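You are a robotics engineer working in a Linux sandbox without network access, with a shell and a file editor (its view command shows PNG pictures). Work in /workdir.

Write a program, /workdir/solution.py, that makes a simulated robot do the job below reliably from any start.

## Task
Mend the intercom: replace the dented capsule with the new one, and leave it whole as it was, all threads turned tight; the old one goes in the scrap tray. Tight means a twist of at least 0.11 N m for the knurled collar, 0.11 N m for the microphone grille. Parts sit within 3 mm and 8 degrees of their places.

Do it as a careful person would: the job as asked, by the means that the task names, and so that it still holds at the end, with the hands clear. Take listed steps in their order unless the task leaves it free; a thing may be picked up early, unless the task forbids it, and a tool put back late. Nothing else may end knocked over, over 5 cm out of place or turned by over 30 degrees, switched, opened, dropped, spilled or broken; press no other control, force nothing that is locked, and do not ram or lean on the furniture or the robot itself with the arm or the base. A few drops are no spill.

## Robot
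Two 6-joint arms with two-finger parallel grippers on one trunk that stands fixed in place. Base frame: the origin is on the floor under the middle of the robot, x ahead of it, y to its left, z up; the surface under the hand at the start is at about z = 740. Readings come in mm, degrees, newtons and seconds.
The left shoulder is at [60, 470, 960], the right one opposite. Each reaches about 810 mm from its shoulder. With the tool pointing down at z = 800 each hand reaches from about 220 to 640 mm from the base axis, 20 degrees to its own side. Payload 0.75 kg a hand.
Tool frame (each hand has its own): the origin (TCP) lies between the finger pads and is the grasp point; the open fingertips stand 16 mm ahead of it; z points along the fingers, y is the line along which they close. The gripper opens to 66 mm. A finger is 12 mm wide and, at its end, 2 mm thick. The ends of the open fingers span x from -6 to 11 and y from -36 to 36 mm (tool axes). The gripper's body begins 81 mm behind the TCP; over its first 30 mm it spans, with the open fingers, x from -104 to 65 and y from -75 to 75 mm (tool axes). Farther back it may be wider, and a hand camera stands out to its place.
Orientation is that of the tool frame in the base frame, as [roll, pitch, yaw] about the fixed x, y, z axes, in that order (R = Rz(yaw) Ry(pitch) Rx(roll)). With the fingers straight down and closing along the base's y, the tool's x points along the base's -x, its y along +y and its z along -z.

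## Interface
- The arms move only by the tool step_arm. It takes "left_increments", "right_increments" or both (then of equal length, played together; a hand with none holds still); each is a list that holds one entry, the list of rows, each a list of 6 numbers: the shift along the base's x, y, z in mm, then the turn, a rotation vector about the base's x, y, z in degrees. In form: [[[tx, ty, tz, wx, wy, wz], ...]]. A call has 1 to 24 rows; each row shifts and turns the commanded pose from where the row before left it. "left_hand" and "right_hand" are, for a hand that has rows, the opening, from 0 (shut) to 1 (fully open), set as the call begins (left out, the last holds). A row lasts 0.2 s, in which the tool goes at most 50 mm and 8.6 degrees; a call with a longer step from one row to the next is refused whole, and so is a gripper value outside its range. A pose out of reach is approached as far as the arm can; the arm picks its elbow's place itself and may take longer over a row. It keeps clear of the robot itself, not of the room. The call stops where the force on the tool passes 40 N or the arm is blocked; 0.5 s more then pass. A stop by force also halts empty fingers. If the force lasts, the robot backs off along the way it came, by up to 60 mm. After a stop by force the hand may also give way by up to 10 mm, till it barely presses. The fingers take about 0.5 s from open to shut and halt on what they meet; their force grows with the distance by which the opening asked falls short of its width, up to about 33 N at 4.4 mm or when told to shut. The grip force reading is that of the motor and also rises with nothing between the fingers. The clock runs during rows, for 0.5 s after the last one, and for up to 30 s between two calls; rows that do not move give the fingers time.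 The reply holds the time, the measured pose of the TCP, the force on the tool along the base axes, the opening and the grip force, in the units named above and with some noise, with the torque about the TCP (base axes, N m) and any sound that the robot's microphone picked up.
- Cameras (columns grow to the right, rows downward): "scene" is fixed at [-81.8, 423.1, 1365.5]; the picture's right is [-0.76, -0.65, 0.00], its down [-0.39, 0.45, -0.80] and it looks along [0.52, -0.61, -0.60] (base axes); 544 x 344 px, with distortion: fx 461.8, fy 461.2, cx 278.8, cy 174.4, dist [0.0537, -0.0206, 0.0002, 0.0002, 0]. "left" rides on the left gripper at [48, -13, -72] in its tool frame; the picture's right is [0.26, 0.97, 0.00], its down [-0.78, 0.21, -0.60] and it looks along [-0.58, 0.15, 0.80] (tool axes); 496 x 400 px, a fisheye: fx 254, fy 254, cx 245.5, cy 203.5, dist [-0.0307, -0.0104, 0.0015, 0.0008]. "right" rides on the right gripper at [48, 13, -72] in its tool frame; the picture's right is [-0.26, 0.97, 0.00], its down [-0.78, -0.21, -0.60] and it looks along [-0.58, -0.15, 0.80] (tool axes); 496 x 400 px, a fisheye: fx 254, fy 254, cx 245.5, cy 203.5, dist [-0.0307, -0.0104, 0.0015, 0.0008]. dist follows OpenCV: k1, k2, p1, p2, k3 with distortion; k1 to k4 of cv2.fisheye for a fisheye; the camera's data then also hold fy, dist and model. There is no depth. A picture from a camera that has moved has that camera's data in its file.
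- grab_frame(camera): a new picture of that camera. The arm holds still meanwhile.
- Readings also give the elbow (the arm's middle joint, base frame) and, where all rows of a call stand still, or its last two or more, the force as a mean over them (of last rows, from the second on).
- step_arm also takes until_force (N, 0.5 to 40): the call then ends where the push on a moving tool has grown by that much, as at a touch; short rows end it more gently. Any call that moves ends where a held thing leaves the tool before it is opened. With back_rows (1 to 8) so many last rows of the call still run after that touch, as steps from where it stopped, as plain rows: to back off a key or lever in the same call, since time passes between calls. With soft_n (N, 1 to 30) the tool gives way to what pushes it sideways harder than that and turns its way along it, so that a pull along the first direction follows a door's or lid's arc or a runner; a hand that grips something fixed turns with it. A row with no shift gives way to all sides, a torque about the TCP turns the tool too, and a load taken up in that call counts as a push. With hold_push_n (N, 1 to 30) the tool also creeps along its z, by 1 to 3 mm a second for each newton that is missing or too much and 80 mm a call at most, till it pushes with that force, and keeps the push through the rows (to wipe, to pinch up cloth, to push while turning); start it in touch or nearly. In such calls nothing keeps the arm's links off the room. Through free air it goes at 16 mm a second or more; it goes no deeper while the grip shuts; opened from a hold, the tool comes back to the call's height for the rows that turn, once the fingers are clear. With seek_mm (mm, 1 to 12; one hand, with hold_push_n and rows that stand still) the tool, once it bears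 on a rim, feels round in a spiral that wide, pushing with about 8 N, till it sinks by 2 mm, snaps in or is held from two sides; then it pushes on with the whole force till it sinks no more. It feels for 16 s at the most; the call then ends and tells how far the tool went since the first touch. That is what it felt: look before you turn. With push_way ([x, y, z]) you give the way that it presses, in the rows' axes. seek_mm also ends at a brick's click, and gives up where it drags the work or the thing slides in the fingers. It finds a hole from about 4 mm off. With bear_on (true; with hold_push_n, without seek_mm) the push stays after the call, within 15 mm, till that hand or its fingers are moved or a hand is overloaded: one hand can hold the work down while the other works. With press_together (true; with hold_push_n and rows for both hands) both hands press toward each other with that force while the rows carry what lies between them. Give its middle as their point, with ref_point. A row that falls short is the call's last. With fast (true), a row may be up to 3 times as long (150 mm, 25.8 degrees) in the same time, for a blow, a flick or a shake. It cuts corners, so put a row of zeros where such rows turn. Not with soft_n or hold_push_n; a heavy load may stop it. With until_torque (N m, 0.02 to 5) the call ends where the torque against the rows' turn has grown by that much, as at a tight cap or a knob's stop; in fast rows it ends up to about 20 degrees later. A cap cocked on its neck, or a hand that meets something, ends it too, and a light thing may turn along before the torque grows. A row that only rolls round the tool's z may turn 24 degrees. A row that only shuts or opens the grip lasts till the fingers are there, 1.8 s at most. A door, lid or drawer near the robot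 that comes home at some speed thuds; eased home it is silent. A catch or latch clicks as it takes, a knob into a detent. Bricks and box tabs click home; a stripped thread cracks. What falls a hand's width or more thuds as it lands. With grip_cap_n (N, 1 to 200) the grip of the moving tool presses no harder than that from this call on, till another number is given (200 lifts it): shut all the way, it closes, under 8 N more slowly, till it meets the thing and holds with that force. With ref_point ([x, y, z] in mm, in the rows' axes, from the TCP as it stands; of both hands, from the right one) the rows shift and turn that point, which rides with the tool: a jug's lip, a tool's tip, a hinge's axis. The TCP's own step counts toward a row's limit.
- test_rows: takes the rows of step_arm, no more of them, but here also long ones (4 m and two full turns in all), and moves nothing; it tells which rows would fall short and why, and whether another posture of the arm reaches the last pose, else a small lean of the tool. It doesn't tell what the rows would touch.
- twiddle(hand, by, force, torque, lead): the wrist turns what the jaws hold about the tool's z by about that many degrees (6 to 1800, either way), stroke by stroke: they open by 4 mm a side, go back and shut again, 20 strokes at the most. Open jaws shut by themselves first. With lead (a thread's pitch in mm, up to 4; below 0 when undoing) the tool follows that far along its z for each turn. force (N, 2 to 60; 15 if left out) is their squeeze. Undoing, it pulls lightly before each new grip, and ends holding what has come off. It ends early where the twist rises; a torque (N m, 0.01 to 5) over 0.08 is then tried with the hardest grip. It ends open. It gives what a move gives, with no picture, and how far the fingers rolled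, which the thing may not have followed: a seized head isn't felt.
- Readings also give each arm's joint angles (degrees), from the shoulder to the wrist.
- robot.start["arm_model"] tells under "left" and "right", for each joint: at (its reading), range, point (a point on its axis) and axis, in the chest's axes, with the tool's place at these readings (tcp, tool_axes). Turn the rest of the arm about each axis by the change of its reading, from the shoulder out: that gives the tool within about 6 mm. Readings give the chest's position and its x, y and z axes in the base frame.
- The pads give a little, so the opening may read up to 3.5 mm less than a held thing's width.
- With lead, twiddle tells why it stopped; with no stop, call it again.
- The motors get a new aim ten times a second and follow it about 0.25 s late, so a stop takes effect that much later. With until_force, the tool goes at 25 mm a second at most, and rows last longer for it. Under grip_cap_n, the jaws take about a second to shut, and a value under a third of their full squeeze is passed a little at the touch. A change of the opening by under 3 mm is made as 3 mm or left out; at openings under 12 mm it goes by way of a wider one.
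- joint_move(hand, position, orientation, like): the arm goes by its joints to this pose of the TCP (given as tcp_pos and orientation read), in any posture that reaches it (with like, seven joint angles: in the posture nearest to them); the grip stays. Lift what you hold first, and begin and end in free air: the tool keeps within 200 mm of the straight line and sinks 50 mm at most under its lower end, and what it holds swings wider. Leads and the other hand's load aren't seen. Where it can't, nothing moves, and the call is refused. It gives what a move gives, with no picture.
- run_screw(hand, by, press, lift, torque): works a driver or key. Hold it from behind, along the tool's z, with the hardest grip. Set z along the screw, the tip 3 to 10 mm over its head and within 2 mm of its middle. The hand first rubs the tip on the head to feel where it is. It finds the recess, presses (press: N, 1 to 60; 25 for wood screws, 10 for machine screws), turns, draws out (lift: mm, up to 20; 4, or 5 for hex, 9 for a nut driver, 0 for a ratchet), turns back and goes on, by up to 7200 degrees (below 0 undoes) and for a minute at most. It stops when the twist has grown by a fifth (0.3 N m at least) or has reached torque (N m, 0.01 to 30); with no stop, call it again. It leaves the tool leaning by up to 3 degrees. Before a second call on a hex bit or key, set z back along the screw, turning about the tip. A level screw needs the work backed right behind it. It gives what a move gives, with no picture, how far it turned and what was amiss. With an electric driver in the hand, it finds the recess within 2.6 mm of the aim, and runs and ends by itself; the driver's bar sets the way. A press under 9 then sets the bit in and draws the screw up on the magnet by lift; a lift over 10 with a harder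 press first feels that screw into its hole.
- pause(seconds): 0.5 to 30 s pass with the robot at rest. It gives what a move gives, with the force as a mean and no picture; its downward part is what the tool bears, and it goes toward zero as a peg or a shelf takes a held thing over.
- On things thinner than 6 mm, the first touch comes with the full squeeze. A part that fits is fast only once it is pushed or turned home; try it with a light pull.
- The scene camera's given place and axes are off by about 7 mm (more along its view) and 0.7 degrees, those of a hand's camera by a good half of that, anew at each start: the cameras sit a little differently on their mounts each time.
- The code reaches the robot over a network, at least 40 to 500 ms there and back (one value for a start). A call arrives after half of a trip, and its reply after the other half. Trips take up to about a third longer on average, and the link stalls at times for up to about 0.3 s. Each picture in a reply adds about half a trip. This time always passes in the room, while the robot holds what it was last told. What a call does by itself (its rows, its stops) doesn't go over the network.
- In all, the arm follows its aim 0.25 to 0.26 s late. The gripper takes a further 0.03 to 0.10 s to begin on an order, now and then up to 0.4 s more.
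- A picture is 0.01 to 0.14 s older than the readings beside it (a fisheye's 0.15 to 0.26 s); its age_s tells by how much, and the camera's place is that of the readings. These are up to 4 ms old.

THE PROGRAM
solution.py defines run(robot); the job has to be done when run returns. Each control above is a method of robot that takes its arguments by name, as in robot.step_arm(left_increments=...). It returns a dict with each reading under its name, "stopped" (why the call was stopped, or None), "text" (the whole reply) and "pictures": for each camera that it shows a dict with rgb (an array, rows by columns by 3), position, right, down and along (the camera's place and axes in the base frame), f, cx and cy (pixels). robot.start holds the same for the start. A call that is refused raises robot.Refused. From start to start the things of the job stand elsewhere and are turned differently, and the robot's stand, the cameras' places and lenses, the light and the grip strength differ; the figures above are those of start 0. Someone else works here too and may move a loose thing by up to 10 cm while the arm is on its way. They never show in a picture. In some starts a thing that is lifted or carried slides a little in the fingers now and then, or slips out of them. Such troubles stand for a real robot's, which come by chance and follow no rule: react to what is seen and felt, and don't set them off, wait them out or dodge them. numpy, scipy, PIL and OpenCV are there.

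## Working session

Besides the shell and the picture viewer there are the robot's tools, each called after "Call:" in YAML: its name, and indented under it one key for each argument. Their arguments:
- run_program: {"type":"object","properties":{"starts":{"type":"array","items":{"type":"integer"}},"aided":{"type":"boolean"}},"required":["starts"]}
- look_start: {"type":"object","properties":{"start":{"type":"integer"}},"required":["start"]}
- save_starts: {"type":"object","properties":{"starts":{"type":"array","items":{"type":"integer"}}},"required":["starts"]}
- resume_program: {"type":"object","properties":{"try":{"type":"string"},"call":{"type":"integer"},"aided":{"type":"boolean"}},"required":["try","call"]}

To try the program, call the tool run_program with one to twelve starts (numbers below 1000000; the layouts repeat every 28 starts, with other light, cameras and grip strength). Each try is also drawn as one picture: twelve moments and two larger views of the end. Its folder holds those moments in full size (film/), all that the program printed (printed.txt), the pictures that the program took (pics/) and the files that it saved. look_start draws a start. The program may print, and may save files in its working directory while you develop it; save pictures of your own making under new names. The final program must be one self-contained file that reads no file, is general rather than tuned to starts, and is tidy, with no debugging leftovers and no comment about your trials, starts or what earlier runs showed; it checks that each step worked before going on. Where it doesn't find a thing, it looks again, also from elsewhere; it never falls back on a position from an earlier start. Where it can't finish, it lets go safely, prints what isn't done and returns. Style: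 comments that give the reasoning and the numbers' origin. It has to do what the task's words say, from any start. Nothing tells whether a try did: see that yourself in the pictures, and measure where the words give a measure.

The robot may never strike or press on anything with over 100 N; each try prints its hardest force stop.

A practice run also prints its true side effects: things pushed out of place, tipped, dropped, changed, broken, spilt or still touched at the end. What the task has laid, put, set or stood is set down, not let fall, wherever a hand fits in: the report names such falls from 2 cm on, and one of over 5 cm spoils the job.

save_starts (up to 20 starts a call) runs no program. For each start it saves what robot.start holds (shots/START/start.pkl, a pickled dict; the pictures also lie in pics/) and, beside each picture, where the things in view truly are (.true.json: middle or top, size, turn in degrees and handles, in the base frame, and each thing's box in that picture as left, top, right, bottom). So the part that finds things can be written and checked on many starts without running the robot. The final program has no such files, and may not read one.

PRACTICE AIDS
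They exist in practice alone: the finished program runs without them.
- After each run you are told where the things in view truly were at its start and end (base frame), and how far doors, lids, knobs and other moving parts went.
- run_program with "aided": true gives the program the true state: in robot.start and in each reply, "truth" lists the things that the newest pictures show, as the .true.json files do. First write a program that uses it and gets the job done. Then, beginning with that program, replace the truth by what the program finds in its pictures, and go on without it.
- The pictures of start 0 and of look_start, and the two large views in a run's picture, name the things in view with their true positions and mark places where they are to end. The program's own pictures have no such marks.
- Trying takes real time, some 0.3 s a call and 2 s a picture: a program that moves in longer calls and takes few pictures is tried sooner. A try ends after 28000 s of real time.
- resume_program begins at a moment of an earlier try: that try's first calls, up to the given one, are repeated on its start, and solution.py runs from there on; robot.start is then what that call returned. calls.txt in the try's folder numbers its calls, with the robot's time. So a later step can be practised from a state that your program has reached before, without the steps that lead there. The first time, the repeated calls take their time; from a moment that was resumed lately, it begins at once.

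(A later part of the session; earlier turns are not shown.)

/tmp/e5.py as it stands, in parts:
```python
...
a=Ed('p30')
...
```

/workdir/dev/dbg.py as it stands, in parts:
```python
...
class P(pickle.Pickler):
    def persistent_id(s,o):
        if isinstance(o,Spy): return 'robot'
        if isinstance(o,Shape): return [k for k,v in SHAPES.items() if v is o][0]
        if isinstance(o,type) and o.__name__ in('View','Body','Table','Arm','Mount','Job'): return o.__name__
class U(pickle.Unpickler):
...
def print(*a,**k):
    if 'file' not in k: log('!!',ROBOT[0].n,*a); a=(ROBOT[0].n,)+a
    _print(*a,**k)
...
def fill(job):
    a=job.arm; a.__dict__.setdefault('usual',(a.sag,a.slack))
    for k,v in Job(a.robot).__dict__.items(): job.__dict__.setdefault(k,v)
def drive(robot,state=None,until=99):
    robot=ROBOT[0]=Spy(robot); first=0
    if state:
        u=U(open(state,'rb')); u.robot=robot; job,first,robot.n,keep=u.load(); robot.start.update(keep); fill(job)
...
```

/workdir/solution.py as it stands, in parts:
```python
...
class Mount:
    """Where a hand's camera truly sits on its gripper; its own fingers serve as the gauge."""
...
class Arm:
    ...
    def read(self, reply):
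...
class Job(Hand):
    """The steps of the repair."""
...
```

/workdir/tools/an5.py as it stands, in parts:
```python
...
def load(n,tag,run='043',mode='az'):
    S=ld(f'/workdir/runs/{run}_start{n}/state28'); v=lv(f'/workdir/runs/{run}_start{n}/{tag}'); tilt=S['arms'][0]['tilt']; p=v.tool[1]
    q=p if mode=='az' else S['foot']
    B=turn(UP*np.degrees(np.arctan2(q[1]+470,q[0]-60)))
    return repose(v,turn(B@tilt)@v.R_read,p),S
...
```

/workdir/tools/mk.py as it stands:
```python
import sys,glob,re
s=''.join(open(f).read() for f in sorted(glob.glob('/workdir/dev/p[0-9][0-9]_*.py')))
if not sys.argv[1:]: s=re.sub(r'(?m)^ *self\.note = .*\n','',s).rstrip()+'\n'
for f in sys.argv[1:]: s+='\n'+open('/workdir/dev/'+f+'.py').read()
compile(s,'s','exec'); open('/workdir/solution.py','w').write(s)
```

Call:
run_program:
  starts: [116,117,118,121,124,125,127,131,132,135,136,138]
  aided: true

```text
start 116: the program crashed; ended at 0 s after 0 calls; force stops 0; side effects: none; picture: runs/073_start116/film.png
truly, at the start (base frame, mm): intercom microphone middle [388.0, -207.0, 778.0], turned -109.0 degrees; new capsule middle [372.0, -431.0, 752.0], turned 176.0 degrees; microphone grille middle [388.0, -207.0, 831.0], turned -109.0 degrees; scrap tray top [414.0, 4.0, 744.0], turned -117.0 degrees; scrap tray middle [414.0, 4.0, 751.0], turned -117.0 degrees; capsule board middle [402.0, -359.0, 748.0], turned -99.0 degrees; intercom leaflet middle [621.0, -125.0, 873.0], turned -85.0 degrees
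truly, at the end (base frame, mm): intercom microphone middle [388.0, -207.0, 778.0], turned -109.0 degrees; new capsule middle [372.0, -431.0, 752.0], turned 176.0 degrees; microphone grille middle [388.0, -207.0, 831.0], turned -109.0 degrees; scrap tray top [414.0, 4.0, 744.0], turned -117.0 degrees; scrap tray middle [414.0, 4.0, 751.0], turned -117.0 degrees; capsule board middle [402.0, -359.0, 748.0], turned -99.0 degrees; intercom leaflet middle [621.0, -125.0, 873.0], turned -85.0 degrees
Traceback (most recent call last):
  File "solution.py", line 2095, in run
    def run(robot): drive(robot)
                    ~~~~~^^^^^^^
  File "solution.py", line 2088, in drive
    P(open(f'step{k}_{robot.n}.pkl','wb')).dump((job,k,robot.n,{'arm_model':robot.start['arm_model']}))
    ~~~~~~~~~~~~~~~~~~~~~~~~~~~~~~~~~~~~~~~~~~~^^^^^^^^^^^^^^^^^^^^^^^^^^^^^^^^^^^^^^^^^^^^^^^^^^^^^^^^
_pickle.PicklingError: Can't pickle <class '<run_path>.Trouble'>: import of module '<run_path>' failed

start 117: the program crashed; ended at 0 s after 0 calls; force stops 0; side effects: none; picture: runs/073_start117/film.png
truly, at the start (base frame, mm): intercom microphone middle [362.0, -67.0, 778.0], turned -66.0 degrees; new capsule middle [533.0, -323.0, 752.0], turned 55.0 degrees; microphone grille middle [362.0, -67.0, 831.0], turned -66.0 degrees; scrap tray top [428.0, 132.0, 744.0], turned -100.0 degrees; scrap tray middle [428.0, 132.0, 751.0], turned -100.0 degrees; capsule board middle [458.0, -310.0, 748.0], turned -95.0 degrees; intercom leaflet middle [647.0, -157.0, 873.0], turned -91.0 degrees
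truly, at the end (base frame, mm): intercom microphone middle [362.0, -67.0, 778.0], turned -66.0 degrees; new capsule middle [533.0, -323.0, 752.0], turned 55.0 degrees; microphone grille middle [362.0, -67.0, 831.0], turned -66.0 degrees; scrap tray top [428.0, 132.0, 744.0], turned -100.0 degrees; scrap tray middle [428.0, 132.0, 751.0], turned -100.0 degrees; capsule board middle [458.0, -310.0, 748.0], turned -95.0 degrees; intercom leaflet middle [647.0, -157.0, 873.0], turned -91.0 degrees
Traceback (most recent call last):
  File "solution.py", line 2095, in run
    def run(robot): drive(robot)
                    ~~~~~^^^^^^^
  File "solution.py", line 2088, in drive
    P(open(f'step{k}_{robot.n}.pkl','wb')).dump((job,k,robot.n,{'arm_model':robot.start['arm_model']}))
    ~~~~~~~~~~~~~~~~~~~~~~~~~~~~~~~~~~~~~~~~~~~^^^^^^^^^^^^^^^^^^^^^^^^^^^^^^^^^^^^^^^^^^^^^^^^^^^^^^^^
_pickle.PicklingError: Can't pickle <class '<run_path>.Trouble'>: import of module '<run_path>' failed

start 118: the program crashed; ended at 0 s after 0 calls; force stops 0; side effects: none; picture: runs/073_start118/film.png
truly, at the start (base frame, mm): intercom microphone middle [334.0, -69.0, 778.0], turned -96.0 degrees; new capsule middle [375.0, -189.0, 752.0], turned 1.0 degrees; microphone grille middle [334.0, -69.0, 831.0], turned -96.0 degrees; scrap tray top [371.0, 122.0, 744.0], turned -83.0 degrees; scrap tray middle [371.0, 122.0, 751.0], turned -83.0 degrees; capsule board middle [397.0, -262.0, 748.0], turned -79.0 degrees; intercom leaflet middle [614.0, -12.0, 873.0], turned -99.0 degrees
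truly, at the end (base frame, mm): intercom microphone middle [334.0, -69.0, 778.0], turned -96.0 degrees; new capsule middle [375.0, -189.0, 752.0], turned 1.0 degrees; microphone grille middle [334.0, -69.0, 831.0], turned -96.0 degrees; scrap tray top [371.0, 122.0, 744.0], turned -83.0 degrees; scrap tray middle [371.0, 122.0, 751.0], turned -83.0 degrees; capsule board middle [397.0, -262.0, 748.0], turned -79.0 degrees; intercom leaflet middle [614.0, -12.0, 873.0], turned -99.0 degrees
Traceback (most recent call last):
  File "solution.py", line 2095, in run
    def run(robot): drive(robot)
                    ~~~~~^^^^^^^
  File "solution.py", line 2088, in drive
    P(open(f'step{k}_{robot.n}.pkl','wb')).dump((job,k,robot.n,{'arm_model':robot.start['arm_model']}))
    ~~~~~~~~~~~~~~~~~~~~~~~~~~~~~~~~~~~~~~~~~~~^^^^^^^^^^^^^^^^^^^^^^^^^^^^^^^^^^^^^^^^^^^^^^^^^^^^^^^^
_pickle.PicklingError: Can't pickle <class '<run_path>.Trouble'>: import of module '<run_path>' failed

start 121: the program crashed; ended at 0 s after 0 calls; force stops 0; side effects: none; picture: runs/073_start121/film.png
truly, at the start (base frame, mm): intercom microphone middle [382.0, -130.0, 778.0], turned -64.0 degrees; new capsule middle [387.0, -344.0, 752.0], turned 82.0 degrees; microphone grille middle [382.0, -130.0, 831.0], turned -64.0 degrees; scrap tray top [462.0, 66.0, 744.0], turned -89.0 degrees; scrap tray middle [462.0, 66.0, 751.0], turned -89.0 degrees; capsule board middle [460.0, -360.0, 748.0], turned -90.0 degrees; intercom leaflet middle [661.0, -214.0, 873.0], turned -95.0 degrees; t-shirt middle [598.0, 305.0, 751.0], its own corners (two of the hem, then the upper outer ends) [[755.0, 350.0, 749.0], [755.0, 258.0, 750.0], [653.0, 205.0, 750.0], [653.0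, 406.0, 750.0]], the middle of its top edge [781.0, 305.0, 742.0], 29% lying open
truly, at the end (base frame, mm): intercom microphone middle [382.0, -130.0, 778.0], turned -64.0 degrees; new capsule middle [387.0, -344.0, 752.0], turned 82.0 degrees; microphone grille middle [382.0, -130.0, 831.0], turned -64.0 degrees; scrap tray top [462.0, 66.0, 744.0], turned -89.0 degrees; scrap tray middle [462.0, 66.0, 751.0], turned -89.0 degrees; capsule board middle [460.0, -360.0, 748.0], turned -90.0 degrees; intercom leaflet middle [661.0, -214.0, 873.0], turned -95.0 degrees; t-shirt middle [598.0, 305.0, 751.0], its own corners (two of the hem, then the upper outer ends) [[755.0, 350.0, 749.0], [755.0, 258.0, 750.0], [653.0, 205.0, 750.0], [653.0, 406.0, 750.0]], the middle of its top edge [781.0, 305.0, 742.0], 29% lying open
Traceback (most recent call last):
  File "solution.py", line 2095, in run
    def run(robot): drive(robot)
                    ~~~~~^^^^^^^
  File "solution.py", line 2088, in drive
    P(open(f'step{k}_{robot.n}.pkl','wb')).dump((job,k,robot.n,{'arm_model':robot.start['arm_model']}))
    ~~~~~~~~~~~~~~~~~~~~~~~~~~~~~~~~~~~~~~~~~~~^^^^^^^^^^^^^^^^^^^^^^^^^^^^^^^^^^^^^^^^^^^^^^^^^^^^^^^^
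_pickle.PicklingError: Can't pickle <class '<run_path>.Trouble'>: import of module '<run_path>' failed

start 124: the program crashed; ended at 0 s after 0 calls; force stops 0; side effects: none; picture: runs/073_start124/film.png
truly, at the start (base frame, mm): intercom microphone middle [340.0, -56.0, 778.0], turned -65.0 degrees; new capsule middle [333.0, -243.0, 752.0], turned -36.0 degrees; microphone grille middle [340.0, -56.0, 831.0], turned -65.0 degrees; scrap tray top [559.0, 3.0, 744.0], turned -162.0 degrees; capsule board middle [269.0, -284.0, 748.0], turned -128.0 degrees; intercom leaflet middle [624.0, -246.0, 873.0], turned -139.0 degrees; scrap tray middle [559.0, 3.0, 751.0], turned -162.0 degrees
truly, at the end (base frame, mm): intercom microphone middle [340.0, -56.0, 778.0], turned -65.0 degrees; new capsule middle [333.0, -243.0, 752.0], turned -36.0 degrees; microphone grille middle [340.0, -56.0, 831.0], turned -65.0 degrees; scrap tray top [559.0, 3.0, 744.0], turned -162.0 degrees; capsule board middle [269.0, -284.0, 748.0], turned -128.0 degrees; intercom leaflet middle [624.0, -246.0, 873.0], turned -139.0 degrees; scrap tray middle [559.0, 3.0, 751.0], turned -162.0 degrees
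Traceback (most recent call last):
  File "solution.py", line 2095, in run
    def run(robot): drive(robot)
                    ~~~~~^^^^^^^
  File "solution.py", line 2088, in drive
    P(open(f'step{k}_{robot.n}.pkl','wb')).dump((job,k,robot.n,{'arm_model':robot.start['arm_model']}))
    ~~~~~~~~~~~~~~~~~~~~~~~~~~~~~~~~~~~~~~~~~~~^^^^^^^^^^^^^^^^^^^^^^^^^^^^^^^^^^^^^^^^^^^^^^^^^^^^^^^^
_pickle.PicklingError: Can't pickle <class '<run_path>.Trouble'>: import of module '<run_path>' failed

start 125: the program crashed; ended at 0 s after 0 calls; force stops 0; side effects: none; picture: runs/073_start125/film.png
truly, at the start (base frame, mm): intercom microphone middle [337.0, -92.0, 778.0], turned -102.0 degrees; new capsule middle [520.0, -207.0, 752.0], turned -60.0 degrees; microphone grille middle [337.0, -92.0, 831.0], turned -102.0 degrees; scrap tray top [468.0, 167.0, 744.0], turned -62.0 degrees; scrap tray middle [468.0, 167.0, 751.0], turned -62.0 degrees; capsule board middle [444.0, -246.0, 748.0], turned -89.0 degrees; intercom leaflet middle [677.0, -54.0, 873.0], turned -96.0 degrees
truly, at the end (base frame, mm): intercom microphone middle [337.0, -92.0, 778.0], turned -102.0 degrees; new capsule middle [520.0, -207.0, 752.0], turned -60.0 degrees; microphone grille middle [337.0, -92.0, 831.0], turned -102.0 degrees; scrap tray top [468.0, 167.0, 744.0], turned -62.0 degrees; scrap tray middle [468.0, 167.0, 751.0], turned -62.0 degrees; capsule board middle [444.0, -246.0, 748.0], turned -89.0 degrees; intercom leaflet middle [677.0, -54.0, 873.0], turned -96.0 degrees
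Traceback (most recent call last):
  File "solution.py", line 2095, in run
    def run(robot): drive(robot)
                    ~~~~~^^^^^^^
  File "solution.py", line 2088, in drive
    P(open(f'step{k}_{robot.n}.pkl','wb')).dump((job,k,robot.n,{'arm_model':robot.start['arm_model']}))
    ~~~~~~~~~~~~~~~~~~~~~~~~~~~~~~~~~~~~~~~~~~~^^^^^^^^^^^^^^^^^^^^^^^^^^^^^^^^^^^^^^^^^^^^^^^^^^^^^^^^
_pickle.PicklingError: Can't pickle <class '<run_path>.Trouble'>: import of module '<run_path>' failed

start 127: the program crashed; ended at 0 s after 0 calls; force stops 0; side effects: none; picture: runs/073_start127/film.png
truly, at the start (base frame, mm): intercom microphone middle [345.0, -91.0, 778.0], turned -41.0 degrees; new capsule middle [384.0, -234.0, 752.0], turned -111.0 degrees; microphone grille middle [345.0, -91.0, 831.0], turned -41.0 degrees; scrap tray top [448.0, 155.0, 744.0], turned -119.0 degrees; scrap tray middle [448.0, 155.0, 751.0], turned -119.0 degrees; capsule board middle [458.0, -250.0, 748.0], turned -83.0 degrees; intercom leaflet middle [662.0, -98.0, 873.0], turned -95.0 degrees
truly, at the end (base frame, mm): intercom microphone middle [345.0, -91.0, 778.0], turned -41.0 degrees; new capsule middle [384.0, -234.0, 752.0], turned -111.0 degrees; microphone grille middle [345.0, -91.0, 831.0], turned -41.0 degrees; scrap tray top [448.0, 155.0, 744.0], turned -119.0 degrees; scrap tray middle [448.0, 155.0, 751.0], turned -119.0 degrees; capsule board middle [458.0, -250.0, 748.0], turned -83.0 degrees; intercom leaflet middle [662.0, -98.0, 873.0], turned -95.0 degrees
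Traceback (most recent call last):
  File "solution.py", line 2095, in run
    def run(robot): drive(robot)
                    ~~~~~^^^^^^^
  File "solution.py", line 2088, in drive
    P(open(f'step{k}_{robot.n}.pkl','wb')).dump((job,k,robot.n,{'arm_model':robot.start['arm_model']}))
    ~~~~~~~~~~~~~~~~~~~~~~~~~~~~~~~~~~~~~~~~~~~^^^^^^^^^^^^^^^^^^^^^^^^^^^^^^^^^^^^^^^^^^^^^^^^^^^^^^^^
_pickle.PicklingError: Can't pickle <class '<run_path>.Trouble'>: import of module '<run_path>' failed

start 131: the program crashed; ended at 0 s after 0 calls; force stops 0; side effects: none; picture: runs/073_start131/film.png
truly, at the start (base frame, mm): intercom microphone middle [325.0, -155.0, 778.0], turned -40.0 degrees; new capsule middle [483.0, -286.0, 752.0], turned 176.0 degrees; microphone grille middle [325.0, -155.0, 831.0], turned -40.0 degrees; scrap tray top [443.0, 75.0, 744.0], turned -72.0 degrees; scrap tray middle [443.0, 75.0, 751.0], turned -72.0 degrees; capsule board middle [435.0, -344.0, 748.0], turned -123.0 degrees; intercom leaflet middle [661.0, -201.0, 873.0], turned -99.0 degrees
truly, at the end (base frame, mm): intercom microphone middle [325.0, -155.0, 778.0], turned -40.0 degrees; new capsule middle [483.0, -286.0, 752.0], turned 176.0 degrees; microphone grille middle [325.0, -155.0, 831.0], turned -40.0 degrees; scrap tray top [443.0, 75.0, 744.0], turned -72.0 degrees; scrap tray middle [443.0, 75.0, 751.0], turned -72.0 degrees; capsule board middle [435.0, -344.0, 748.0], turned -123.0 degrees; intercom leaflet middle [661.0, -201.0, 873.0], turned -99.0 degrees
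Traceback (most recent call last):
  File "solution.py", line 2095, in run
    def run(robot): drive(robot)
                    ~~~~~^^^^^^^
  File "solution.py", line 2088, in drive
    P(open(f'step{k}_{robot.n}.pkl','wb')).dump((job,k,robot.n,{'arm_model':robot.start['arm_model']}))
    ~~~~~~~~~~~~~~~~~~~~~~~~~~~~~~~~~~~~~~~~~~~^^^^^^^^^^^^^^^^^^^^^^^^^^^^^^^^^^^^^^^^^^^^^^^^^^^^^^^^
_pickle.PicklingError: Can't pickle <class '<run_path>.Trouble'>: import of module '<run_path>' failed

start 132: the program crashed; ended at 0 s after 0 calls; force stops 0; side effects: none; picture: runs/073_start132/film.png
truly, at the start (base frame, mm): intercom microphone middle [347.0, -182.0, 778.0], turned -85.0 degrees; new capsule middle [351.0, -396.0, 752.0], turned 94.0 degrees; microphone grille middle [347.0, -182.0, 831.0], turned -85.0 degrees; scrap tray top [415.0, 56.0, 744.0], turned -76.0 degrees; scrap tray middle [415.0, 56.0, 751.0], turned -76.0 degrees; capsule board middle [425.0, -363.0, 748.0], turned -86.0 degrees; intercom leaflet middle [608.0, -214.0, 873.0], turned -91.0 degrees; t-shirt middle [548.0, 305.0, 751.0], its own corners (two of the hem, then the upper outer ends) [[705.0, 351.0, 749.0], [705.0, 259.0, 750.0], [603.0, 205.0, 750.0], [603.0, 406.0, 750.0]], the middle of its top edge [731.0, 305.0, 742.0], 29% lying open
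truly, at the end (base frame, mm): intercom microphone middle [347.0, -182.0, 778.0], turned -85.0 degrees; new capsule middle [351.0, -396.0, 752.0], turned 94.0 degrees; microphone grille middle [347.0, -182.0, 831.0], turned -85.0 degrees; scrap tray top [415.0, 56.0, 744.0], turned -76.0 degrees; scrap tray middle [415.0, 56.0, 751.0], turned -76.0 degrees; capsule board middle [425.0, -363.0, 748.0], turned -86.0 degrees; intercom leaflet middle [608.0, -214.0, 873.0], turned -91.0 degrees; t-shirt middle [548.0, 305.0, 751.0], its own corners (two of the hem, then the upper outer ends) [[705.0, 351.0, 749.0], [705.0, 259.0, 750.0], [603.0, 205.0, 750.0], [603.0, 406.0, 750.0]], the middle of its top edge [731.0, 305.0, 742.0], 29% lying open
Traceback (most recent call last):
  File "solution.py", line 2095, in run
    def run(robot): drive(robot)
                    ~~~~~^^^^^^^
  File "solution.py", line 2088, in drive
    P(open(f'step{k}_{robot.n}.pkl','wb')).dump((job,k,robot.n,{'arm_model':robot.start['arm_model']}))
    ~~~~~~~~~~~~~~~~~~~~~~~~~~~~~~~~~~~~~~~~~~~^^^^^^^^^^^^^^^^^^^^^^^^^^^^^^^^^^^^^^^^^^^^^^^^^^^^^^^^
_pickle.PicklingError: Can't pickle <class '<run_path>.Trouble'>: import of module '<run_path>' failed

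start 135: the program crashed; ended at 0 s after 0 calls; force stops 0; side effects: none; picture: runs/073_start135/film.png
truly, at the start (base frame, mm): intercom microphone middle [460.0, -42.0, 778.0], turned -112.0 degrees; new capsule middle [435.0, -236.0, 763.0], turned -37.0 degrees; microphone grille middle [460.0, -42.0, 831.0], turned -112.0 degrees; scrap tray top [472.0, 158.0, 744.0], turned -107.0 degrees; capsule board middle [419.0, -265.0, 748.0], turned -78.0 degrees; scrap tray middle [472.0, 158.0, 751.0], turned -107.0 degrees; intercom leaflet middle [663.0, -25.0, 873.0], turned -92.0 degrees
truly, at the end (base frame, mm): intercom microphone middle [460.0, -42.0, 778.0], turned -112.0 degrees; new capsule middle [435.0, -236.0, 763.0], turned -37.0 degrees; microphone grille middle [460.0, -42.0, 831.0], turned -112.0 degrees; scrap tray top [472.0, 158.0, 744.0], turned -107.0 degrees; capsule board middle [419.0, -265.0, 748.0], turned -78.0 degrees; scrap tray middle [472.0, 158.0, 751.0], turned -107.0 degrees; intercom leaflet middle [663.0, -25.0, 873.0], turned -92.0 degrees
Traceback (most recent call last):
  File "solution.py", line 2095, in run
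    def run(robot): drive(robot)
                    ~~~~~^^^^^^^
  File "solution.py", line 2088, in drive
    P(open(f'step{k}_{robot.n}.pkl','wb')).dump((job,k,robot.n,{'arm_model':robot.start['arm_model']}))
    ~~~~~~~~~~~~~~~~~~~~~~~~~~~~~~~~~~~~~~~~~~~^^^^^^^^^^^^^^^^^^^^^^^^^^^^^^^^^^^^^^^^^^^^^^^^^^^^^^^^
_pickle.PicklingError: Can't pickle <class '<run_path>.Trouble'>: import of module '<run_path>' failed

start 136: the program crashed; ended at 0 s after 0 calls; force stops 0; side effects: none; picture: runs/073_start136/film.png
truly, at the start (base frame, mm): intercom microphone middle [325.0, -116.0, 778.0], turned -129.0 degrees; new capsule middle [397.0, -287.0, 752.0], turned -148.0 degrees; microphone grille middle [325.0, -116.0, 831.0], turned -129.0 degrees; scrap tray top [389.0, 59.0, 744.0], turned -108.0 degrees; scrap tray middle [389.0, 59.0, 751.0], turned -108.0 degrees; capsule board middle [394.0, -363.0, 748.0], turned -85.0 degrees; intercom leaflet middle [601.0, -175.0, 873.0], turned -87.0 degrees; t-shirt middle [548.0, 305.0, 751.0], its own corners (two of the hem, then the upper outer ends) [[705.0, 351.0, 749.0], [705.0, 259.0, 750.0], [603.0, 205.0, 750.0], [603.0, 406.0, 750.0]], the middle of its top edge [731.0, 305.0, 742.0], 29% lying open
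truly, at the end (base frame, mm): intercom microphone middle [325.0, -116.0, 778.0], turned -129.0 degrees; new capsule middle [397.0, -287.0, 752.0], turned -148.0 degrees; microphone grille middle [325.0, -116.0, 831.0], turned -129.0 degrees; scrap tray top [389.0, 59.0, 744.0], turned -108.0 degrees; scrap tray middle [389.0, 59.0, 751.0], turned -108.0 degrees; capsule board middle [394.0, -363.0, 748.0], turned -85.0 degrees; intercom leaflet middle [601.0, -175.0, 873.0], turned -87.0 degrees; t-shirt middle [548.0, 305.0, 751.0], its own corners (two of the hem, then the upper outer ends) [[705.0, 351.0, 749.0], [705.0, 259.0, 750.0], [603.0, 205.0, 750.0], [603.0, 406.0, 750.0]], the middle of its top edge [731.0, 305.0, 742.0], 29% lying open
Traceback (most recent call last):
  File "solution.py", line 2095, in run
    def run(robot): drive(robot)
                    ~~~~~^^^^^^^
  File "solution.py", line 2088, in drive
    P(open(f'step{k}_{robot.n}.pkl','wb')).dump((job,k,robot.n,{'arm_model':robot.start['arm_model']}))
    ~~~~~~~~~~~~~~~~~~~~~~~~~~~~~~~~~~~~~~~~~~~^^^^^^^^^^^^^^^^^^^^^^^^^^^^^^^^^^^^^^^^^^^^^^^^^^^^^^^^
_pickle.PicklingError: Can't pickle <class '<run_path>.Trouble'>: import of module '<run_path>' failed

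start 138: the program crashed; ended at 0 s after 0 calls; force stops 0; side effects: none; picture: runs/073_start138/film.png
truly, at the start (base frame, mm): intercom microphone middle [347.0, 4.0, 778.0], turned -168.0 degrees; new capsule middle [392.0, -170.0, 763.0], turned 8.0 degrees; microphone grille middle [347.0, 4.0, 831.0], turned -168.0 degrees; scrap tray top [375.0, 229.0, 744.0], turned -105.0 degrees; scrap tray middle [375.0, 229.0, 751.0], turned -105.0 degrees; capsule board middle [425.0, -202.0, 748.0], turned -88.0 degrees; intercom leaflet middle [611.0, -88.0, 873.0], turned -96.0 degrees; t-shirt middle [548.0, 455.0, 751.0], its own corners (two of the hem, then the upper outer ends) [[705.0, 501.0, 749.0], [705.0, 409.0, 750.0], [603.0, 355.0, 750.0], [603.0, 556.0, 750.0]], the middle of its top edge [731.0, 455.0, 742.0], 29% lying open
truly, at the end (base frame, mm): intercom microphone middle [347.0, 4.0, 778.0], turned -168.0 degrees; new capsule middle [392.0, -170.0, 763.0], turned 8.0 degrees; microphone grille middle [347.0, 4.0, 831.0], turned -168.0 degrees; scrap tray top [375.0, 229.0, 744.0], turned -105.0 degrees; scrap tray middle [375.0, 229.0, 751.0], turned -105.0 degrees; capsule board middle [425.0, -202.0, 748.0], turned -88.0 degrees; intercom leaflet middle [611.0, -88.0, 873.0], turned -96.0 degrees; t-shirt middle [548.0, 455.0, 751.0], its own corners (two of the hem, then the upper outer ends) [[705.0, 501.0, 749.0], [705.0, 409.0, 750.0], [603.0, 355.0, 750.0], [603.0, 556.0, 750.0]], the middle of its top edge [731.0, 455.0, 742.0], 29% lying open
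Traceback (most recent call last):
  File "solution.py", line 2095, in run
    def run(robot): drive(robot)
                    ~~~~~^^^^^^^
  File "solution.py", line 2088, in drive
    P(open(f'step{k}_{robot.n}.pkl','wb')).dump((job,k,robot.n,{'arm_model':robot.start['arm_model']}))
    ~~~~~~~~~~~~~~~~~~~~~~~~~~~~~~~~~~~~~~~~~~~^^^^^^^^^^^^^^^^^^^^^^^^^^^^^^^^^^^^^^^^^^^^^^^^^^^^^^^^
_pickle.PicklingError: Can't pickle <class '<run_path>.Trouble'>: import of module '<run_path>' failed
```

```bash
cd /workdir && python3 - <<'EOF'
s=open('dev/dbg.py').read()
s=s.replace("        if isinstance(o,Spy): return 'robot'\n","        if isinstance(o,Spy): return 'robot'\n        if isinstance(o,tuple) and o and o[0] is Trouble: return 'Trouble'\n")
s=s.replace("    for k,v in Job(a.robot).__dict__.items(): job.__dict__.setdefault(k,v)\n","    for k,v in Job(a.robot).__dict__.items(): job.__dict__.setdefault(k,v)\n    job.mishaps=Job(a.robot).mishaps\n    for x in (job.arm,job.idle): x.mount.nominal=Mount(x.hand).nominal\n")
open('dev/dbg.py','w').write(s)
EOF
python3 tools/mk.py dbg go && mkdir -p /tmp/w && cd /tmp/w && python3 - <<'EOF'
import runpy,pickle
class Stop(BaseException): pass
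class R:
    class Refused(Exception): pass
    start=pickle.load(open('/workdir/shots/0/start.pkl','rb'))
    def joint_move(s,**k): print('joint_move',k['hand']); raise Stop
try: runpy.run_path('/workdir/solution.py')['run'](R())
except Stop: print('ok')
EOF
ls /tmp/w
```

```text
joint_move left
ok
log.txt
step0_0.pkl
```

Call:
run_program:
  starts: [116,117,118,121,124,125,127,131,132,135,136,138]
  aided: true

```text
start 116: the program ran to its end; ended at 1263 s after 879 calls; force stops 0; side effects: none; picture: runs/074_start116/film.png
truly, at the start (base frame, mm): intercom microphone middle [388.0, -207.0, 778.0], turned -109.0 degrees; new capsule middle [372.0, -431.0, 752.0], turned 176.0 degrees; microphone grille middle [388.0, -207.0, 831.0], turned -109.0 degrees; scrap tray top [414.0, 4.0, 744.0], turned -117.0 degrees; scrap tray middle [414.0, 4.0, 751.0], turned -117.0 degrees; capsule board middle [402.0, -359.0, 748.0], turned -99.0 degrees; intercom leaflet middle [621.0, -125.0, 873.0], turned -85.0 degrees
truly, at the end (base frame, mm): intercom microphone middle [386.0, -209.0, 778.0], turned -108.0 degrees; new capsule middle [386.0, -209.0, 825.0], turned -37.0 degrees; microphone grille middle [386.0, -209.0, 831.0], turned -21.0 degrees; dented capsule middle [414.0, 5.0, 759.0], turned -87.0 degrees; scrap tray top [415.0, 5.0, 744.0], turned -117.0 degrees; scrap tray middle [415.0, 5.0, 751.0], turned -117.0 degrees; intercom leaflet middle [621.0, -125.0, 873.0], turned -85.0 degrees; t-shirt middle [548.0, 305.0, 751.0], its own corners (two of the hem, then the upper outer ends) [[705.0, 350.0, 749.0], [705.0, 258.0, 750.0], [603.0, 205.0, 750.0], [603.0, 406.0, 750.0]], the middle of its top edge [731.0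, 305.0, 742.0], 29% lying open; capsule board middle [402.0, -359.0, 748.0], turned -99.0 degrees
879 done 879 1262

start 117: the program ran to its end; ended at 2182 s after 1347 calls; force stops 0; side effects: none; picture: runs/074_start117/film.png
truly, at the start (base frame, mm): intercom microphone middle [362.0, -67.0, 778.0], turned -66.0 degrees; new capsule middle [533.0, -323.0, 752.0], turned 55.0 degrees; microphone grille middle [362.0, -67.0, 831.0], turned -66.0 degrees; scrap tray top [428.0, 132.0, 744.0], turned -100.0 degrees; scrap tray middle [428.0, 132.0, 751.0], turned -100.0 degrees; capsule board middle [458.0, -310.0, 748.0], turned -95.0 degrees; intercom leaflet middle [647.0, -157.0, 873.0], turned -91.0 degrees
truly, at the end (base frame, mm): intercom microphone middle [357.0, -67.0, 778.0], turned -61.0 degrees; microphone grille middle [357.0, -67.0, 831.0], turned 8.0 degrees; dented capsule middle [423.0, 133.0, 759.0], turned 32.0 degrees; scrap tray top [428.0, 132.0, 744.0], turned -100.0 degrees; scrap tray middle [428.0, 132.0, 751.0], turned -100.0 degrees; t-shirt middle [598.0, 355.0, 751.0], its own corners (two of the hem, then the upper outer ends) [[755.0, 400.0, 749.0], [755.0, 308.0, 750.0], [653.0, 255.0, 750.0], [653.0, 456.0, 750.0]], the middle of its top edge [781.0, 355.0, 742.0], 29% lying open; intercom leaflet middle [647.0, -157.0, 873.0], turned -91.0 degrees; capsule board middle [458.0, -310.0, 748.0], turned -95.0 degrees
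66 Trying again, since the new capsule is nowhere to be seen.
114 Trying again, since the new capsule is nowhere to be seen.
155 Trying again, since the new capsule is nowhere to be seen.
193 Trying again, since the new capsule is nowhere to be seen.
238 Trying again, since the new capsule is nowhere to be seen.
277 Trying again, since the new capsule is nowhere to be seen.
1347 done 1347 2181

start 118: the program ran to its end; ended at 1406 s after 938 calls; force stops 0; side effects: none; picture: runs/074_start118/film.png
truly, at the start (base frame, mm): intercom microphone middle [334.0, -69.0, 778.0], turned -96.0 degrees; new capsule middle [375.0, -189.0, 752.0], turned 1.0 degrees; microphone grille middle [334.0, -69.0, 831.0], turned -96.0 degrees; scrap tray top [371.0, 122.0, 744.0], turned -83.0 degrees; scrap tray middle [371.0, 122.0, 751.0], turned -83.0 degrees; capsule board middle [397.0, -262.0, 748.0], turned -79.0 degrees; intercom leaflet middle [614.0, -12.0, 873.0], turned -99.0 degrees
truly, at the end (base frame, mm): intercom microphone middle [334.0, -69.0, 778.0], turned -96.0 degrees; new capsule middle [334.0, -69.0, 825.0], turned -21.0 degrees; microphone grille middle [334.0, -69.0, 831.0], turned 175.0 degrees; dented capsule middle [363.0, 108.0, 756.0], turned -7.0 degrees; scrap tray top [372.0, 122.0, 744.0], turned -83.0 degrees; scrap tray middle [372.0, 122.0, 751.0], turned -83.0 degrees; intercom leaflet middle [614.0, -12.0, 873.0], turned -99.0 degrees; capsule board middle [397.0, -262.0, 748.0], turned -79.0 degrees; t-shirt middle [548.0, 405.0, 751.0], its own corners (two of the hem, then the upper outer ends) [[705.0, 451.0, 749.0], [705.0, 359.0, 750.0], [603.0, 305.0, 750.0], [603.0, 506.0, 750.0]],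 the middle of its top edge [731.0, 405.0, 742.0], 29% lying open
938 done 938 1405

start 121: the program ran to its end; ended at 2869 s after 1782 calls; force stops 0; side effects: none; picture: runs/074_start121/film.png
truly, at the start (base frame, mm): intercom microphone middle [382.0, -130.0, 778.0], turned -64.0 degrees; new capsule middle [387.0, -344.0, 752.0], turned 82.0 degrees; microphone grille middle [382.0, -130.0, 831.0], turned -64.0 degrees; scrap tray top [462.0, 66.0, 744.0], turned -89.0 degrees; scrap tray middle [462.0, 66.0, 751.0], turned -89.0 degrees; capsule board middle [460.0, -360.0, 748.0], turned -90.0 degrees; intercom leaflet middle [661.0, -214.0, 873.0], turned -95.0 degrees; t-shirt middle [598.0, 305.0, 751.0], its own corners (two of the hem, then the upper outer ends) [[755.0, 350.0, 749.0], [755.0, 258.0, 750.0], [653.0, 205.0, 750.0], [653.0, 406.0, 750.0]], the middle of its top edge [781.0, 305.0, 742.0], 29% lying open
truly, at the end (base frame, mm): intercom microphone middle [380.0, -132.0, 778.0], turned -62.0 degrees; new capsule middle [380.0, -132.0, 825.0], turned -69.0 degrees; microphone grille middle [380.0, -132.0, 831.0], turned 8.0 degrees; dented capsule middle [275.0, -174.0, 755.0], turned -57.0 degrees; scrap tray top [462.0, 66.0, 744.0], turned -89.0 degrees; scrap tray middle [462.0, 66.0, 751.0], turned -89.0 degrees; capsule board middle [460.0, -360.0, 748.0], turned -90.0 degrees; intercom leaflet middle [661.0, -214.0, 873.0], turned -95.0 degrees
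901 Trying again, since the grille does not get tight.
1031 Trying again, since the grille does not get tight.
1173 Trying again, since the grille does not get tight.
1293 Trying again, since the grille does not get tight.
1408 Trying again, since the grille does not get tight.
1543 Trying again, since the grille does not get tight.
1666 Trying again, since the grille does not get tight.
1781 FAILED 11 put on the grille Trouble('the grille does not get tight')

start 124: the program ran to its end; ended at 1208 s after 893 calls; force stops 0; side effects: none; picture: runs/074_start124/film.png
truly, at the start (base frame, mm): intercom microphone middle [340.0, -56.0, 778.0], turned -65.0 degrees; new capsule middle [333.0, -243.0, 752.0], turned -36.0 degrees; microphone grille middle [340.0, -56.0, 831.0], turned -65.0 degrees; scrap tray top [559.0, 3.0, 744.0], turned -162.0 degrees; capsule board middle [269.0, -284.0, 748.0], turned -128.0 degrees; intercom leaflet middle [624.0, -246.0, 873.0], turned -139.0 degrees; scrap tray middle [559.0, 3.0, 751.0], turned -162.0 degrees
truly, at the end (base frame, mm): intercom microphone middle [341.0, -58.0, 778.0], turned -57.0 degrees; new capsule middle [341.0, -58.0, 825.0], turned 22.0 degrees; microphone grille middle [341.0, -58.0, 831.0], turned -21.0 degrees; dented capsule middle [540.0, -1.0, 756.0], turned -50.0 degrees; scrap tray top [558.0, 3.0, 744.0], turned -162.0 degrees; scrap tray middle [558.0, 3.0, 751.0], turned -162.0 degrees; intercom leaflet middle [624.0, -246.0, 873.0], turned -139.0 degrees; t-shirt middle [851.0, 76.0, 751.0], its own corners (two of the hem, then the upper outer ends) [[994.0, -3.0, 749.0], [929.0, -68.0, 750.0], [819.0, -34.0, 750.0], [961.0, 108.0, 750.0]],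 the middle of its top edge [980.0, -54.0, 742.0], 29% lying open; capsule board middle [269.0, -284.0, 748.0], turned -128.0 degrees
893 done 893 1207

start 125: the program ran to its end; ended at 1398 s after 1040 calls; force stops 0; side effects: none; picture: runs/074_start125/film.png
truly, at the start (base frame, mm): intercom microphone middle [337.0, -92.0, 778.0], turned -102.0 degrees; new capsule middle [520.0, -207.0, 752.0], turned -60.0 degrees; microphone grille middle [337.0, -92.0, 831.0], turned -102.0 degrees; scrap tray top [468.0, 167.0, 744.0], turned -62.0 degrees; scrap tray middle [468.0, 167.0, 751.0], turned -62.0 degrees; capsule board middle [444.0, -246.0, 748.0], turned -89.0 degrees; intercom leaflet middle [677.0, -54.0, 873.0], turned -96.0 degrees
truly, at the end (base frame, mm): intercom microphone middle [339.0, -98.0, 778.0], turned -106.0 degrees; microphone grille middle [339.0, -98.0, 831.0], turned -37.0 degrees; dented capsule middle [464.0, 169.0, 759.0], turned -163.0 degrees; scrap tray top [468.0, 167.0, 744.0], turned -62.0 degrees; scrap tray middle [468.0, 167.0, 751.0], turned -62.0 degrees; t-shirt middle [598.0, 405.0, 751.0], its own corners (two of the hem, then the upper outer ends) [[755.0, 450.0, 749.0], [755.0, 358.0, 750.0], [653.0, 305.0, 750.0], [653.0, 506.0, 750.0]], the middle of its top edge [781.0, 405.0, 742.0], 29% lying open; intercom leaflet middle [677.0, -54.0, 873.0], turned -96.0 degrees; capsule board middle [444.0, -246.0, 748.0], turned -89.0 degrees
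1040 done 1040 1397

start 127: the program ran to its end; ended at 2100 s after 1210 calls; force stops 0; side effects: none; picture: runs/074_start127/film.png
truly, at the start (base frame, mm): intercom microphone middle [345.0, -91.0, 778.0], turned -41.0 degrees; new capsule middle [384.0, -234.0, 752.0], turned -111.0 degrees; microphone grille middle [345.0, -91.0, 831.0], turned -41.0 degrees; scrap tray top [448.0, 155.0, 744.0], turned -119.0 degrees; scrap tray middle [448.0, 155.0, 751.0], turned -119.0 degrees; capsule board middle [458.0, -250.0, 748.0], turned -83.0 degrees; intercom leaflet middle [662.0, -98.0, 873.0], turned -95.0 degrees
truly, at the end (base frame, mm): intercom microphone middle [344.0, -100.0, 778.0], turned -40.0 degrees; microphone grille middle [344.0, -100.0, 831.0], turned 123.0 degrees; dented capsule middle [449.0, 155.0, 759.0], turned 23.0 degrees; scrap tray top [448.0, 155.0, 744.0], turned -119.0 degrees; scrap tray middle [448.0, 155.0, 751.0], turned -119.0 degrees; t-shirt middle [598.0, 405.0, 751.0], its own corners (two of the hem, then the upper outer ends) [[755.0, 450.0, 749.0], [755.0, 358.0, 750.0], [653.0, 305.0, 750.0], [653.0, 506.0, 750.0]], the middle of its top edge [781.0, 405.0, 742.0], 29% lying open; intercom leaflet middle [662.0, -98.0, 873.0], turned -95.0 degrees; capsule board middle [458.0, -250.0, 748.0], turned -83.0 degrees
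353 Trying again, since the dented capsule does not come out.
426 Trying again, since the new capsule is not where it was.
1125 Trying again, since the arm was stopped on its way.
1210 done 1210 2098

start 131: the program ran to its end; ended at 1684 s after 1243 calls; force stops 0; side effects: none; picture: runs/074_start131/film.png
truly, at the start (base frame, mm): intercom microphone middle [325.0, -155.0, 778.0], turned -40.0 degrees; new capsule middle [483.0, -286.0, 752.0], turned 176.0 degrees; microphone grille middle [325.0, -155.0, 831.0], turned -40.0 degrees; scrap tray top [443.0, 75.0, 744.0], turned -72.0 degrees; scrap tray middle [443.0, 75.0, 751.0], turned -72.0 degrees; capsule board middle [435.0, -344.0, 748.0], turned -123.0 degrees; intercom leaflet middle [661.0, -201.0, 873.0], turned -99.0 degrees
truly, at the end (base frame, mm): intercom microphone middle [323.0, -154.0, 778.0], turned -39.0 degrees; new capsule middle [323.0, -154.0, 824.0], turned 96.0 degrees; microphone grille middle [323.0, -154.0, 831.0], turned -3.0 degrees; dented capsule middle [436.0, 53.0, 756.0], turned -26.0 degrees; scrap tray top [443.0, 76.0, 744.0], turned -72.0 degrees; scrap tray middle [443.0, 76.0, 751.0], turned -72.0 degrees; t-shirt middle [598.0, 305.0, 751.0], its own corners (two of the hem, then the upper outer ends) [[755.0, 351.0, 749.0], [755.0, 259.0, 750.0], [653.0, 205.0, 750.0], [653.0, 406.0, 750.0]], the middle of its top edge [781.0, 305.0, 742.0], 29% lying open; intercom leaflet middle [661.0, -201.0, 873.0], turned -99.0 degrees; capsule board middle [435.0, -344.0, 748.0], turned -123.0 degrees
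439 Trying again, since the new capsule does not stay upright.
1243 done 1243 1682

start 132: the program ran to its end; ended at 1403 s after 952 calls; force stops 0; side effects: none; picture: runs/074_start132/film.png
truly, at the start (base frame, mm): intercom microphone middle [347.0, -182.0, 778.0], turned -85.0 degrees; new capsule middle [351.0, -396.0, 752.0], turned 94.0 degrees; microphone grille middle [347.0, -182.0, 831.0], turned -85.0 degrees; scrap tray top [415.0, 56.0, 744.0], turned -76.0 degrees; scrap tray middle [415.0, 56.0, 751.0], turned -76.0 degrees; capsule board middle [425.0, -363.0, 748.0], turned -86.0 degrees; intercom leaflet middle [608.0, -214.0, 873.0], turned -91.0 degrees; t-shirt middle [548.0, 305.0, 751.0], its own corners (two of the hem, then the upper outer ends) [[705.0, 351.0, 749.0], [705.0, 259.0, 750.0], [603.0, 205.0, 750.0], [603.0, 406.0, 750.0]], the middle of its top edge [731.0, 305.0, 742.0], 29% lying open
truly, at the end (base frame, mm): intercom microphone middle [346.0, -185.0, 778.0], turned -85.0 degrees; new capsule middle [346.0, -185.0, 825.0], turned -91.0 degrees; microphone grille middle [346.0, -185.0, 831.0], turned -4.0 degrees; dented capsule middle [419.0, 61.0, 759.0], turned -75.0 degrees; scrap tray top [415.0, 56.0, 744.0], turned -76.0 degrees; scrap tray middle [415.0, 56.0, 751.0], turned -76.0 degrees; t-shirt middle [548.0, 305.0, 751.0], its own corners (two of the hem, then the upper outer ends) [[705.0, 351.0, 749.0], [705.0, 259.0, 750.0], [603.0, 205.0, 750.0], [603.0, 406.0, 750.0]], the middle of its top edge [731.0, 305.0, 742.0], 29% lying open; intercom leaflet middle [608.0, -214.0, 873.0], turned -91.0 degrees; capsule board middle [425.0, -363.0, 748.0], turned -86.0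 degrees
952 done 952 1401

start 135: the program ran to its end; ended at 255 s after 131 calls; force stops 0; side effects: none; picture: runs/074_start135/film.png
truly, at the start (base frame, mm): intercom microphone middle [460.0, -42.0, 778.0], turned -112.0 degrees; new capsule middle [435.0, -236.0, 763.0], turned -37.0 degrees; microphone grille middle [460.0, -42.0, 831.0], turned -112.0 degrees; scrap tray top [472.0, 158.0, 744.0], turned -107.0 degrees; capsule board middle [419.0, -265.0, 748.0], turned -78.0 degrees; scrap tray middle [472.0, 158.0, 751.0], turned -107.0 degrees; intercom leaflet middle [663.0, -25.0, 873.0], turned -92.0 degrees
truly, at the end (base frame, mm): intercom microphone middle [460.0, -42.0, 778.0], turned -112.0 degrees; new capsule middle [435.0, -236.0, 763.0], turned -37.0 degrees; microphone grille middle [460.0, -42.0, 831.0], turned -112.0 degrees; scrap tray top [472.0, 158.0, 744.0], turned -107.0 degrees; capsule board middle [419.0, -265.0, 748.0], turned -78.0 degrees; intercom leaflet middle [663.0, -25.0, 873.0], turned -92.0 degrees; scrap tray middle [472.0, 158.0, 751.0], turned -107.0 degrees
35 Trying again, since there is no room for the hand.
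48 Trying again, since there is no room for the hand.
62 Trying again, since there is no room for the hand.
76 Trying again, since there is no room for the hand.
89 Trying again, since there is no room for the hand.
103 Trying again, since there is no room for the hand.
117 Trying again, since there is no room for the hand.
130 FAILED 2 bring the microphone within reach Trouble('there is no room for the hand')

start 136: the program ran to its end; ended at 1292 s after 958 calls; force stops 0; side effects: none; picture: runs/074_start136/film.png
truly, at the start (base frame, mm): intercom microphone middle [325.0, -116.0, 778.0], turned -129.0 degrees; new capsule middle [397.0, -287.0, 752.0], turned -148.0 degrees; microphone grille middle [325.0, -116.0, 831.0], turned -129.0 degrees; scrap tray top [389.0, 59.0, 744.0], turned -108.0 degrees; scrap tray middle [389.0, 59.0, 751.0], turned -108.0 degrees; capsule board middle [394.0, -363.0, 748.0], turned -85.0 degrees; intercom leaflet middle [601.0, -175.0, 873.0], turned -87.0 degrees; t-shirt middle [548.0, 305.0, 751.0], its own corners (two of the hem, then the upper outer ends) [[705.0, 351.0, 749.0], [705.0, 259.0, 750.0], [603.0, 205.0, 750.0], [603.0, 406.0, 750.0]], the middle of its top edge [731.0, 305.0, 742.0], 29% lying open
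truly, at the end (base frame, mm): intercom microphone middle [324.0, -120.0, 778.0], turned -129.0 degrees; new capsule middle [324.0, -120.0, 825.0], turned 9.0 degrees; microphone grille middle [324.0, -120.0, 831.0], turned -60.0 degrees; dented capsule middle [394.0, 62.0, 759.0], turned -138.0 degrees; scrap tray top [389.0, 59.0, 744.0], turned -108.0 degrees; scrap tray middle [389.0, 59.0, 751.0], turned -108.0 degrees; intercom leaflet middle [601.0, -175.0, 873.0], turned -87.0 degrees; t-shirt middle [548.0, 305.0, 751.0], its own corners (two of the hem, then the upper outer ends) [[705.0, 351.0, 749.0], [705.0, 259.0, 750.0], [603.0, 205.0, 750.0], [603.0, 406.0, 750.0]], the middle of its top edge [731.0, 305.0, 742.0], 29% lying open; capsule board middle [394.0, -363.0, 748.0], turned -85.0 degrees; keyboard case middle [530.0, 280.0, 549.0], turned -90.0 degrees
958 done 958 1291

start 138: the program ran to its end; ended at 1733 s after 1077 calls; force stops 0; side effects: none; picture: runs/074_start138/film.png
truly, at the start (base frame, mm): intercom microphone middle [347.0, 4.0, 778.0], turned -168.0 degrees; new capsule middle [392.0, -170.0, 763.0], turned 8.0 degrees; microphone grille middle [347.0, 4.0, 831.0], turned -168.0 degrees; scrap tray top [375.0, 229.0, 744.0], turned -105.0 degrees; scrap tray middle [375.0, 229.0, 751.0], turned -105.0 degrees; capsule board middle [425.0, -202.0, 748.0], turned -88.0 degrees; intercom leaflet middle [611.0, -88.0, 873.0], turned -96.0 degrees; t-shirt middle [548.0, 455.0, 751.0], its own corners (two of the hem, then the upper outer ends) [[705.0, 501.0, 749.0], [705.0, 409.0, 750.0], [603.0, 355.0, 750.0], [603.0, 556.0, 750.0]], the middle of its top edge [731.0, 455.0, 742.0],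 29% lying open
truly, at the end (base frame, mm): intercom microphone middle [347.0, 1.0, 778.0], turned -165.0 degrees; microphone grille middle [347.0, 1.0, 831.0], turned -105.0 degrees; dented capsule middle [394.0, 209.0, 756.0], turned -141.0 degrees; scrap tray top [375.0, 229.0, 744.0], turned -105.0 degrees; scrap tray middle [375.0, 229.0, 751.0], turned -105.0 degrees; t-shirt middle [548.0, 455.0, 751.0], its own corners (two of the hem, then the upper outer ends) [[705.0, 501.0, 749.0], [705.0, 409.0, 750.0], [603.0, 355.0, 750.0], [603.0, 556.0, 750.0]], the middle of its top edge [731.0, 455.0, 742.0], 29% lying open; intercom leaflet middle [611.0, -88.0, 873.0], turned -96.0 degrees; capsule board middle [426.0, -203.0, 748.0], turned -88.0 degrees
1077 done 1077 1731
```

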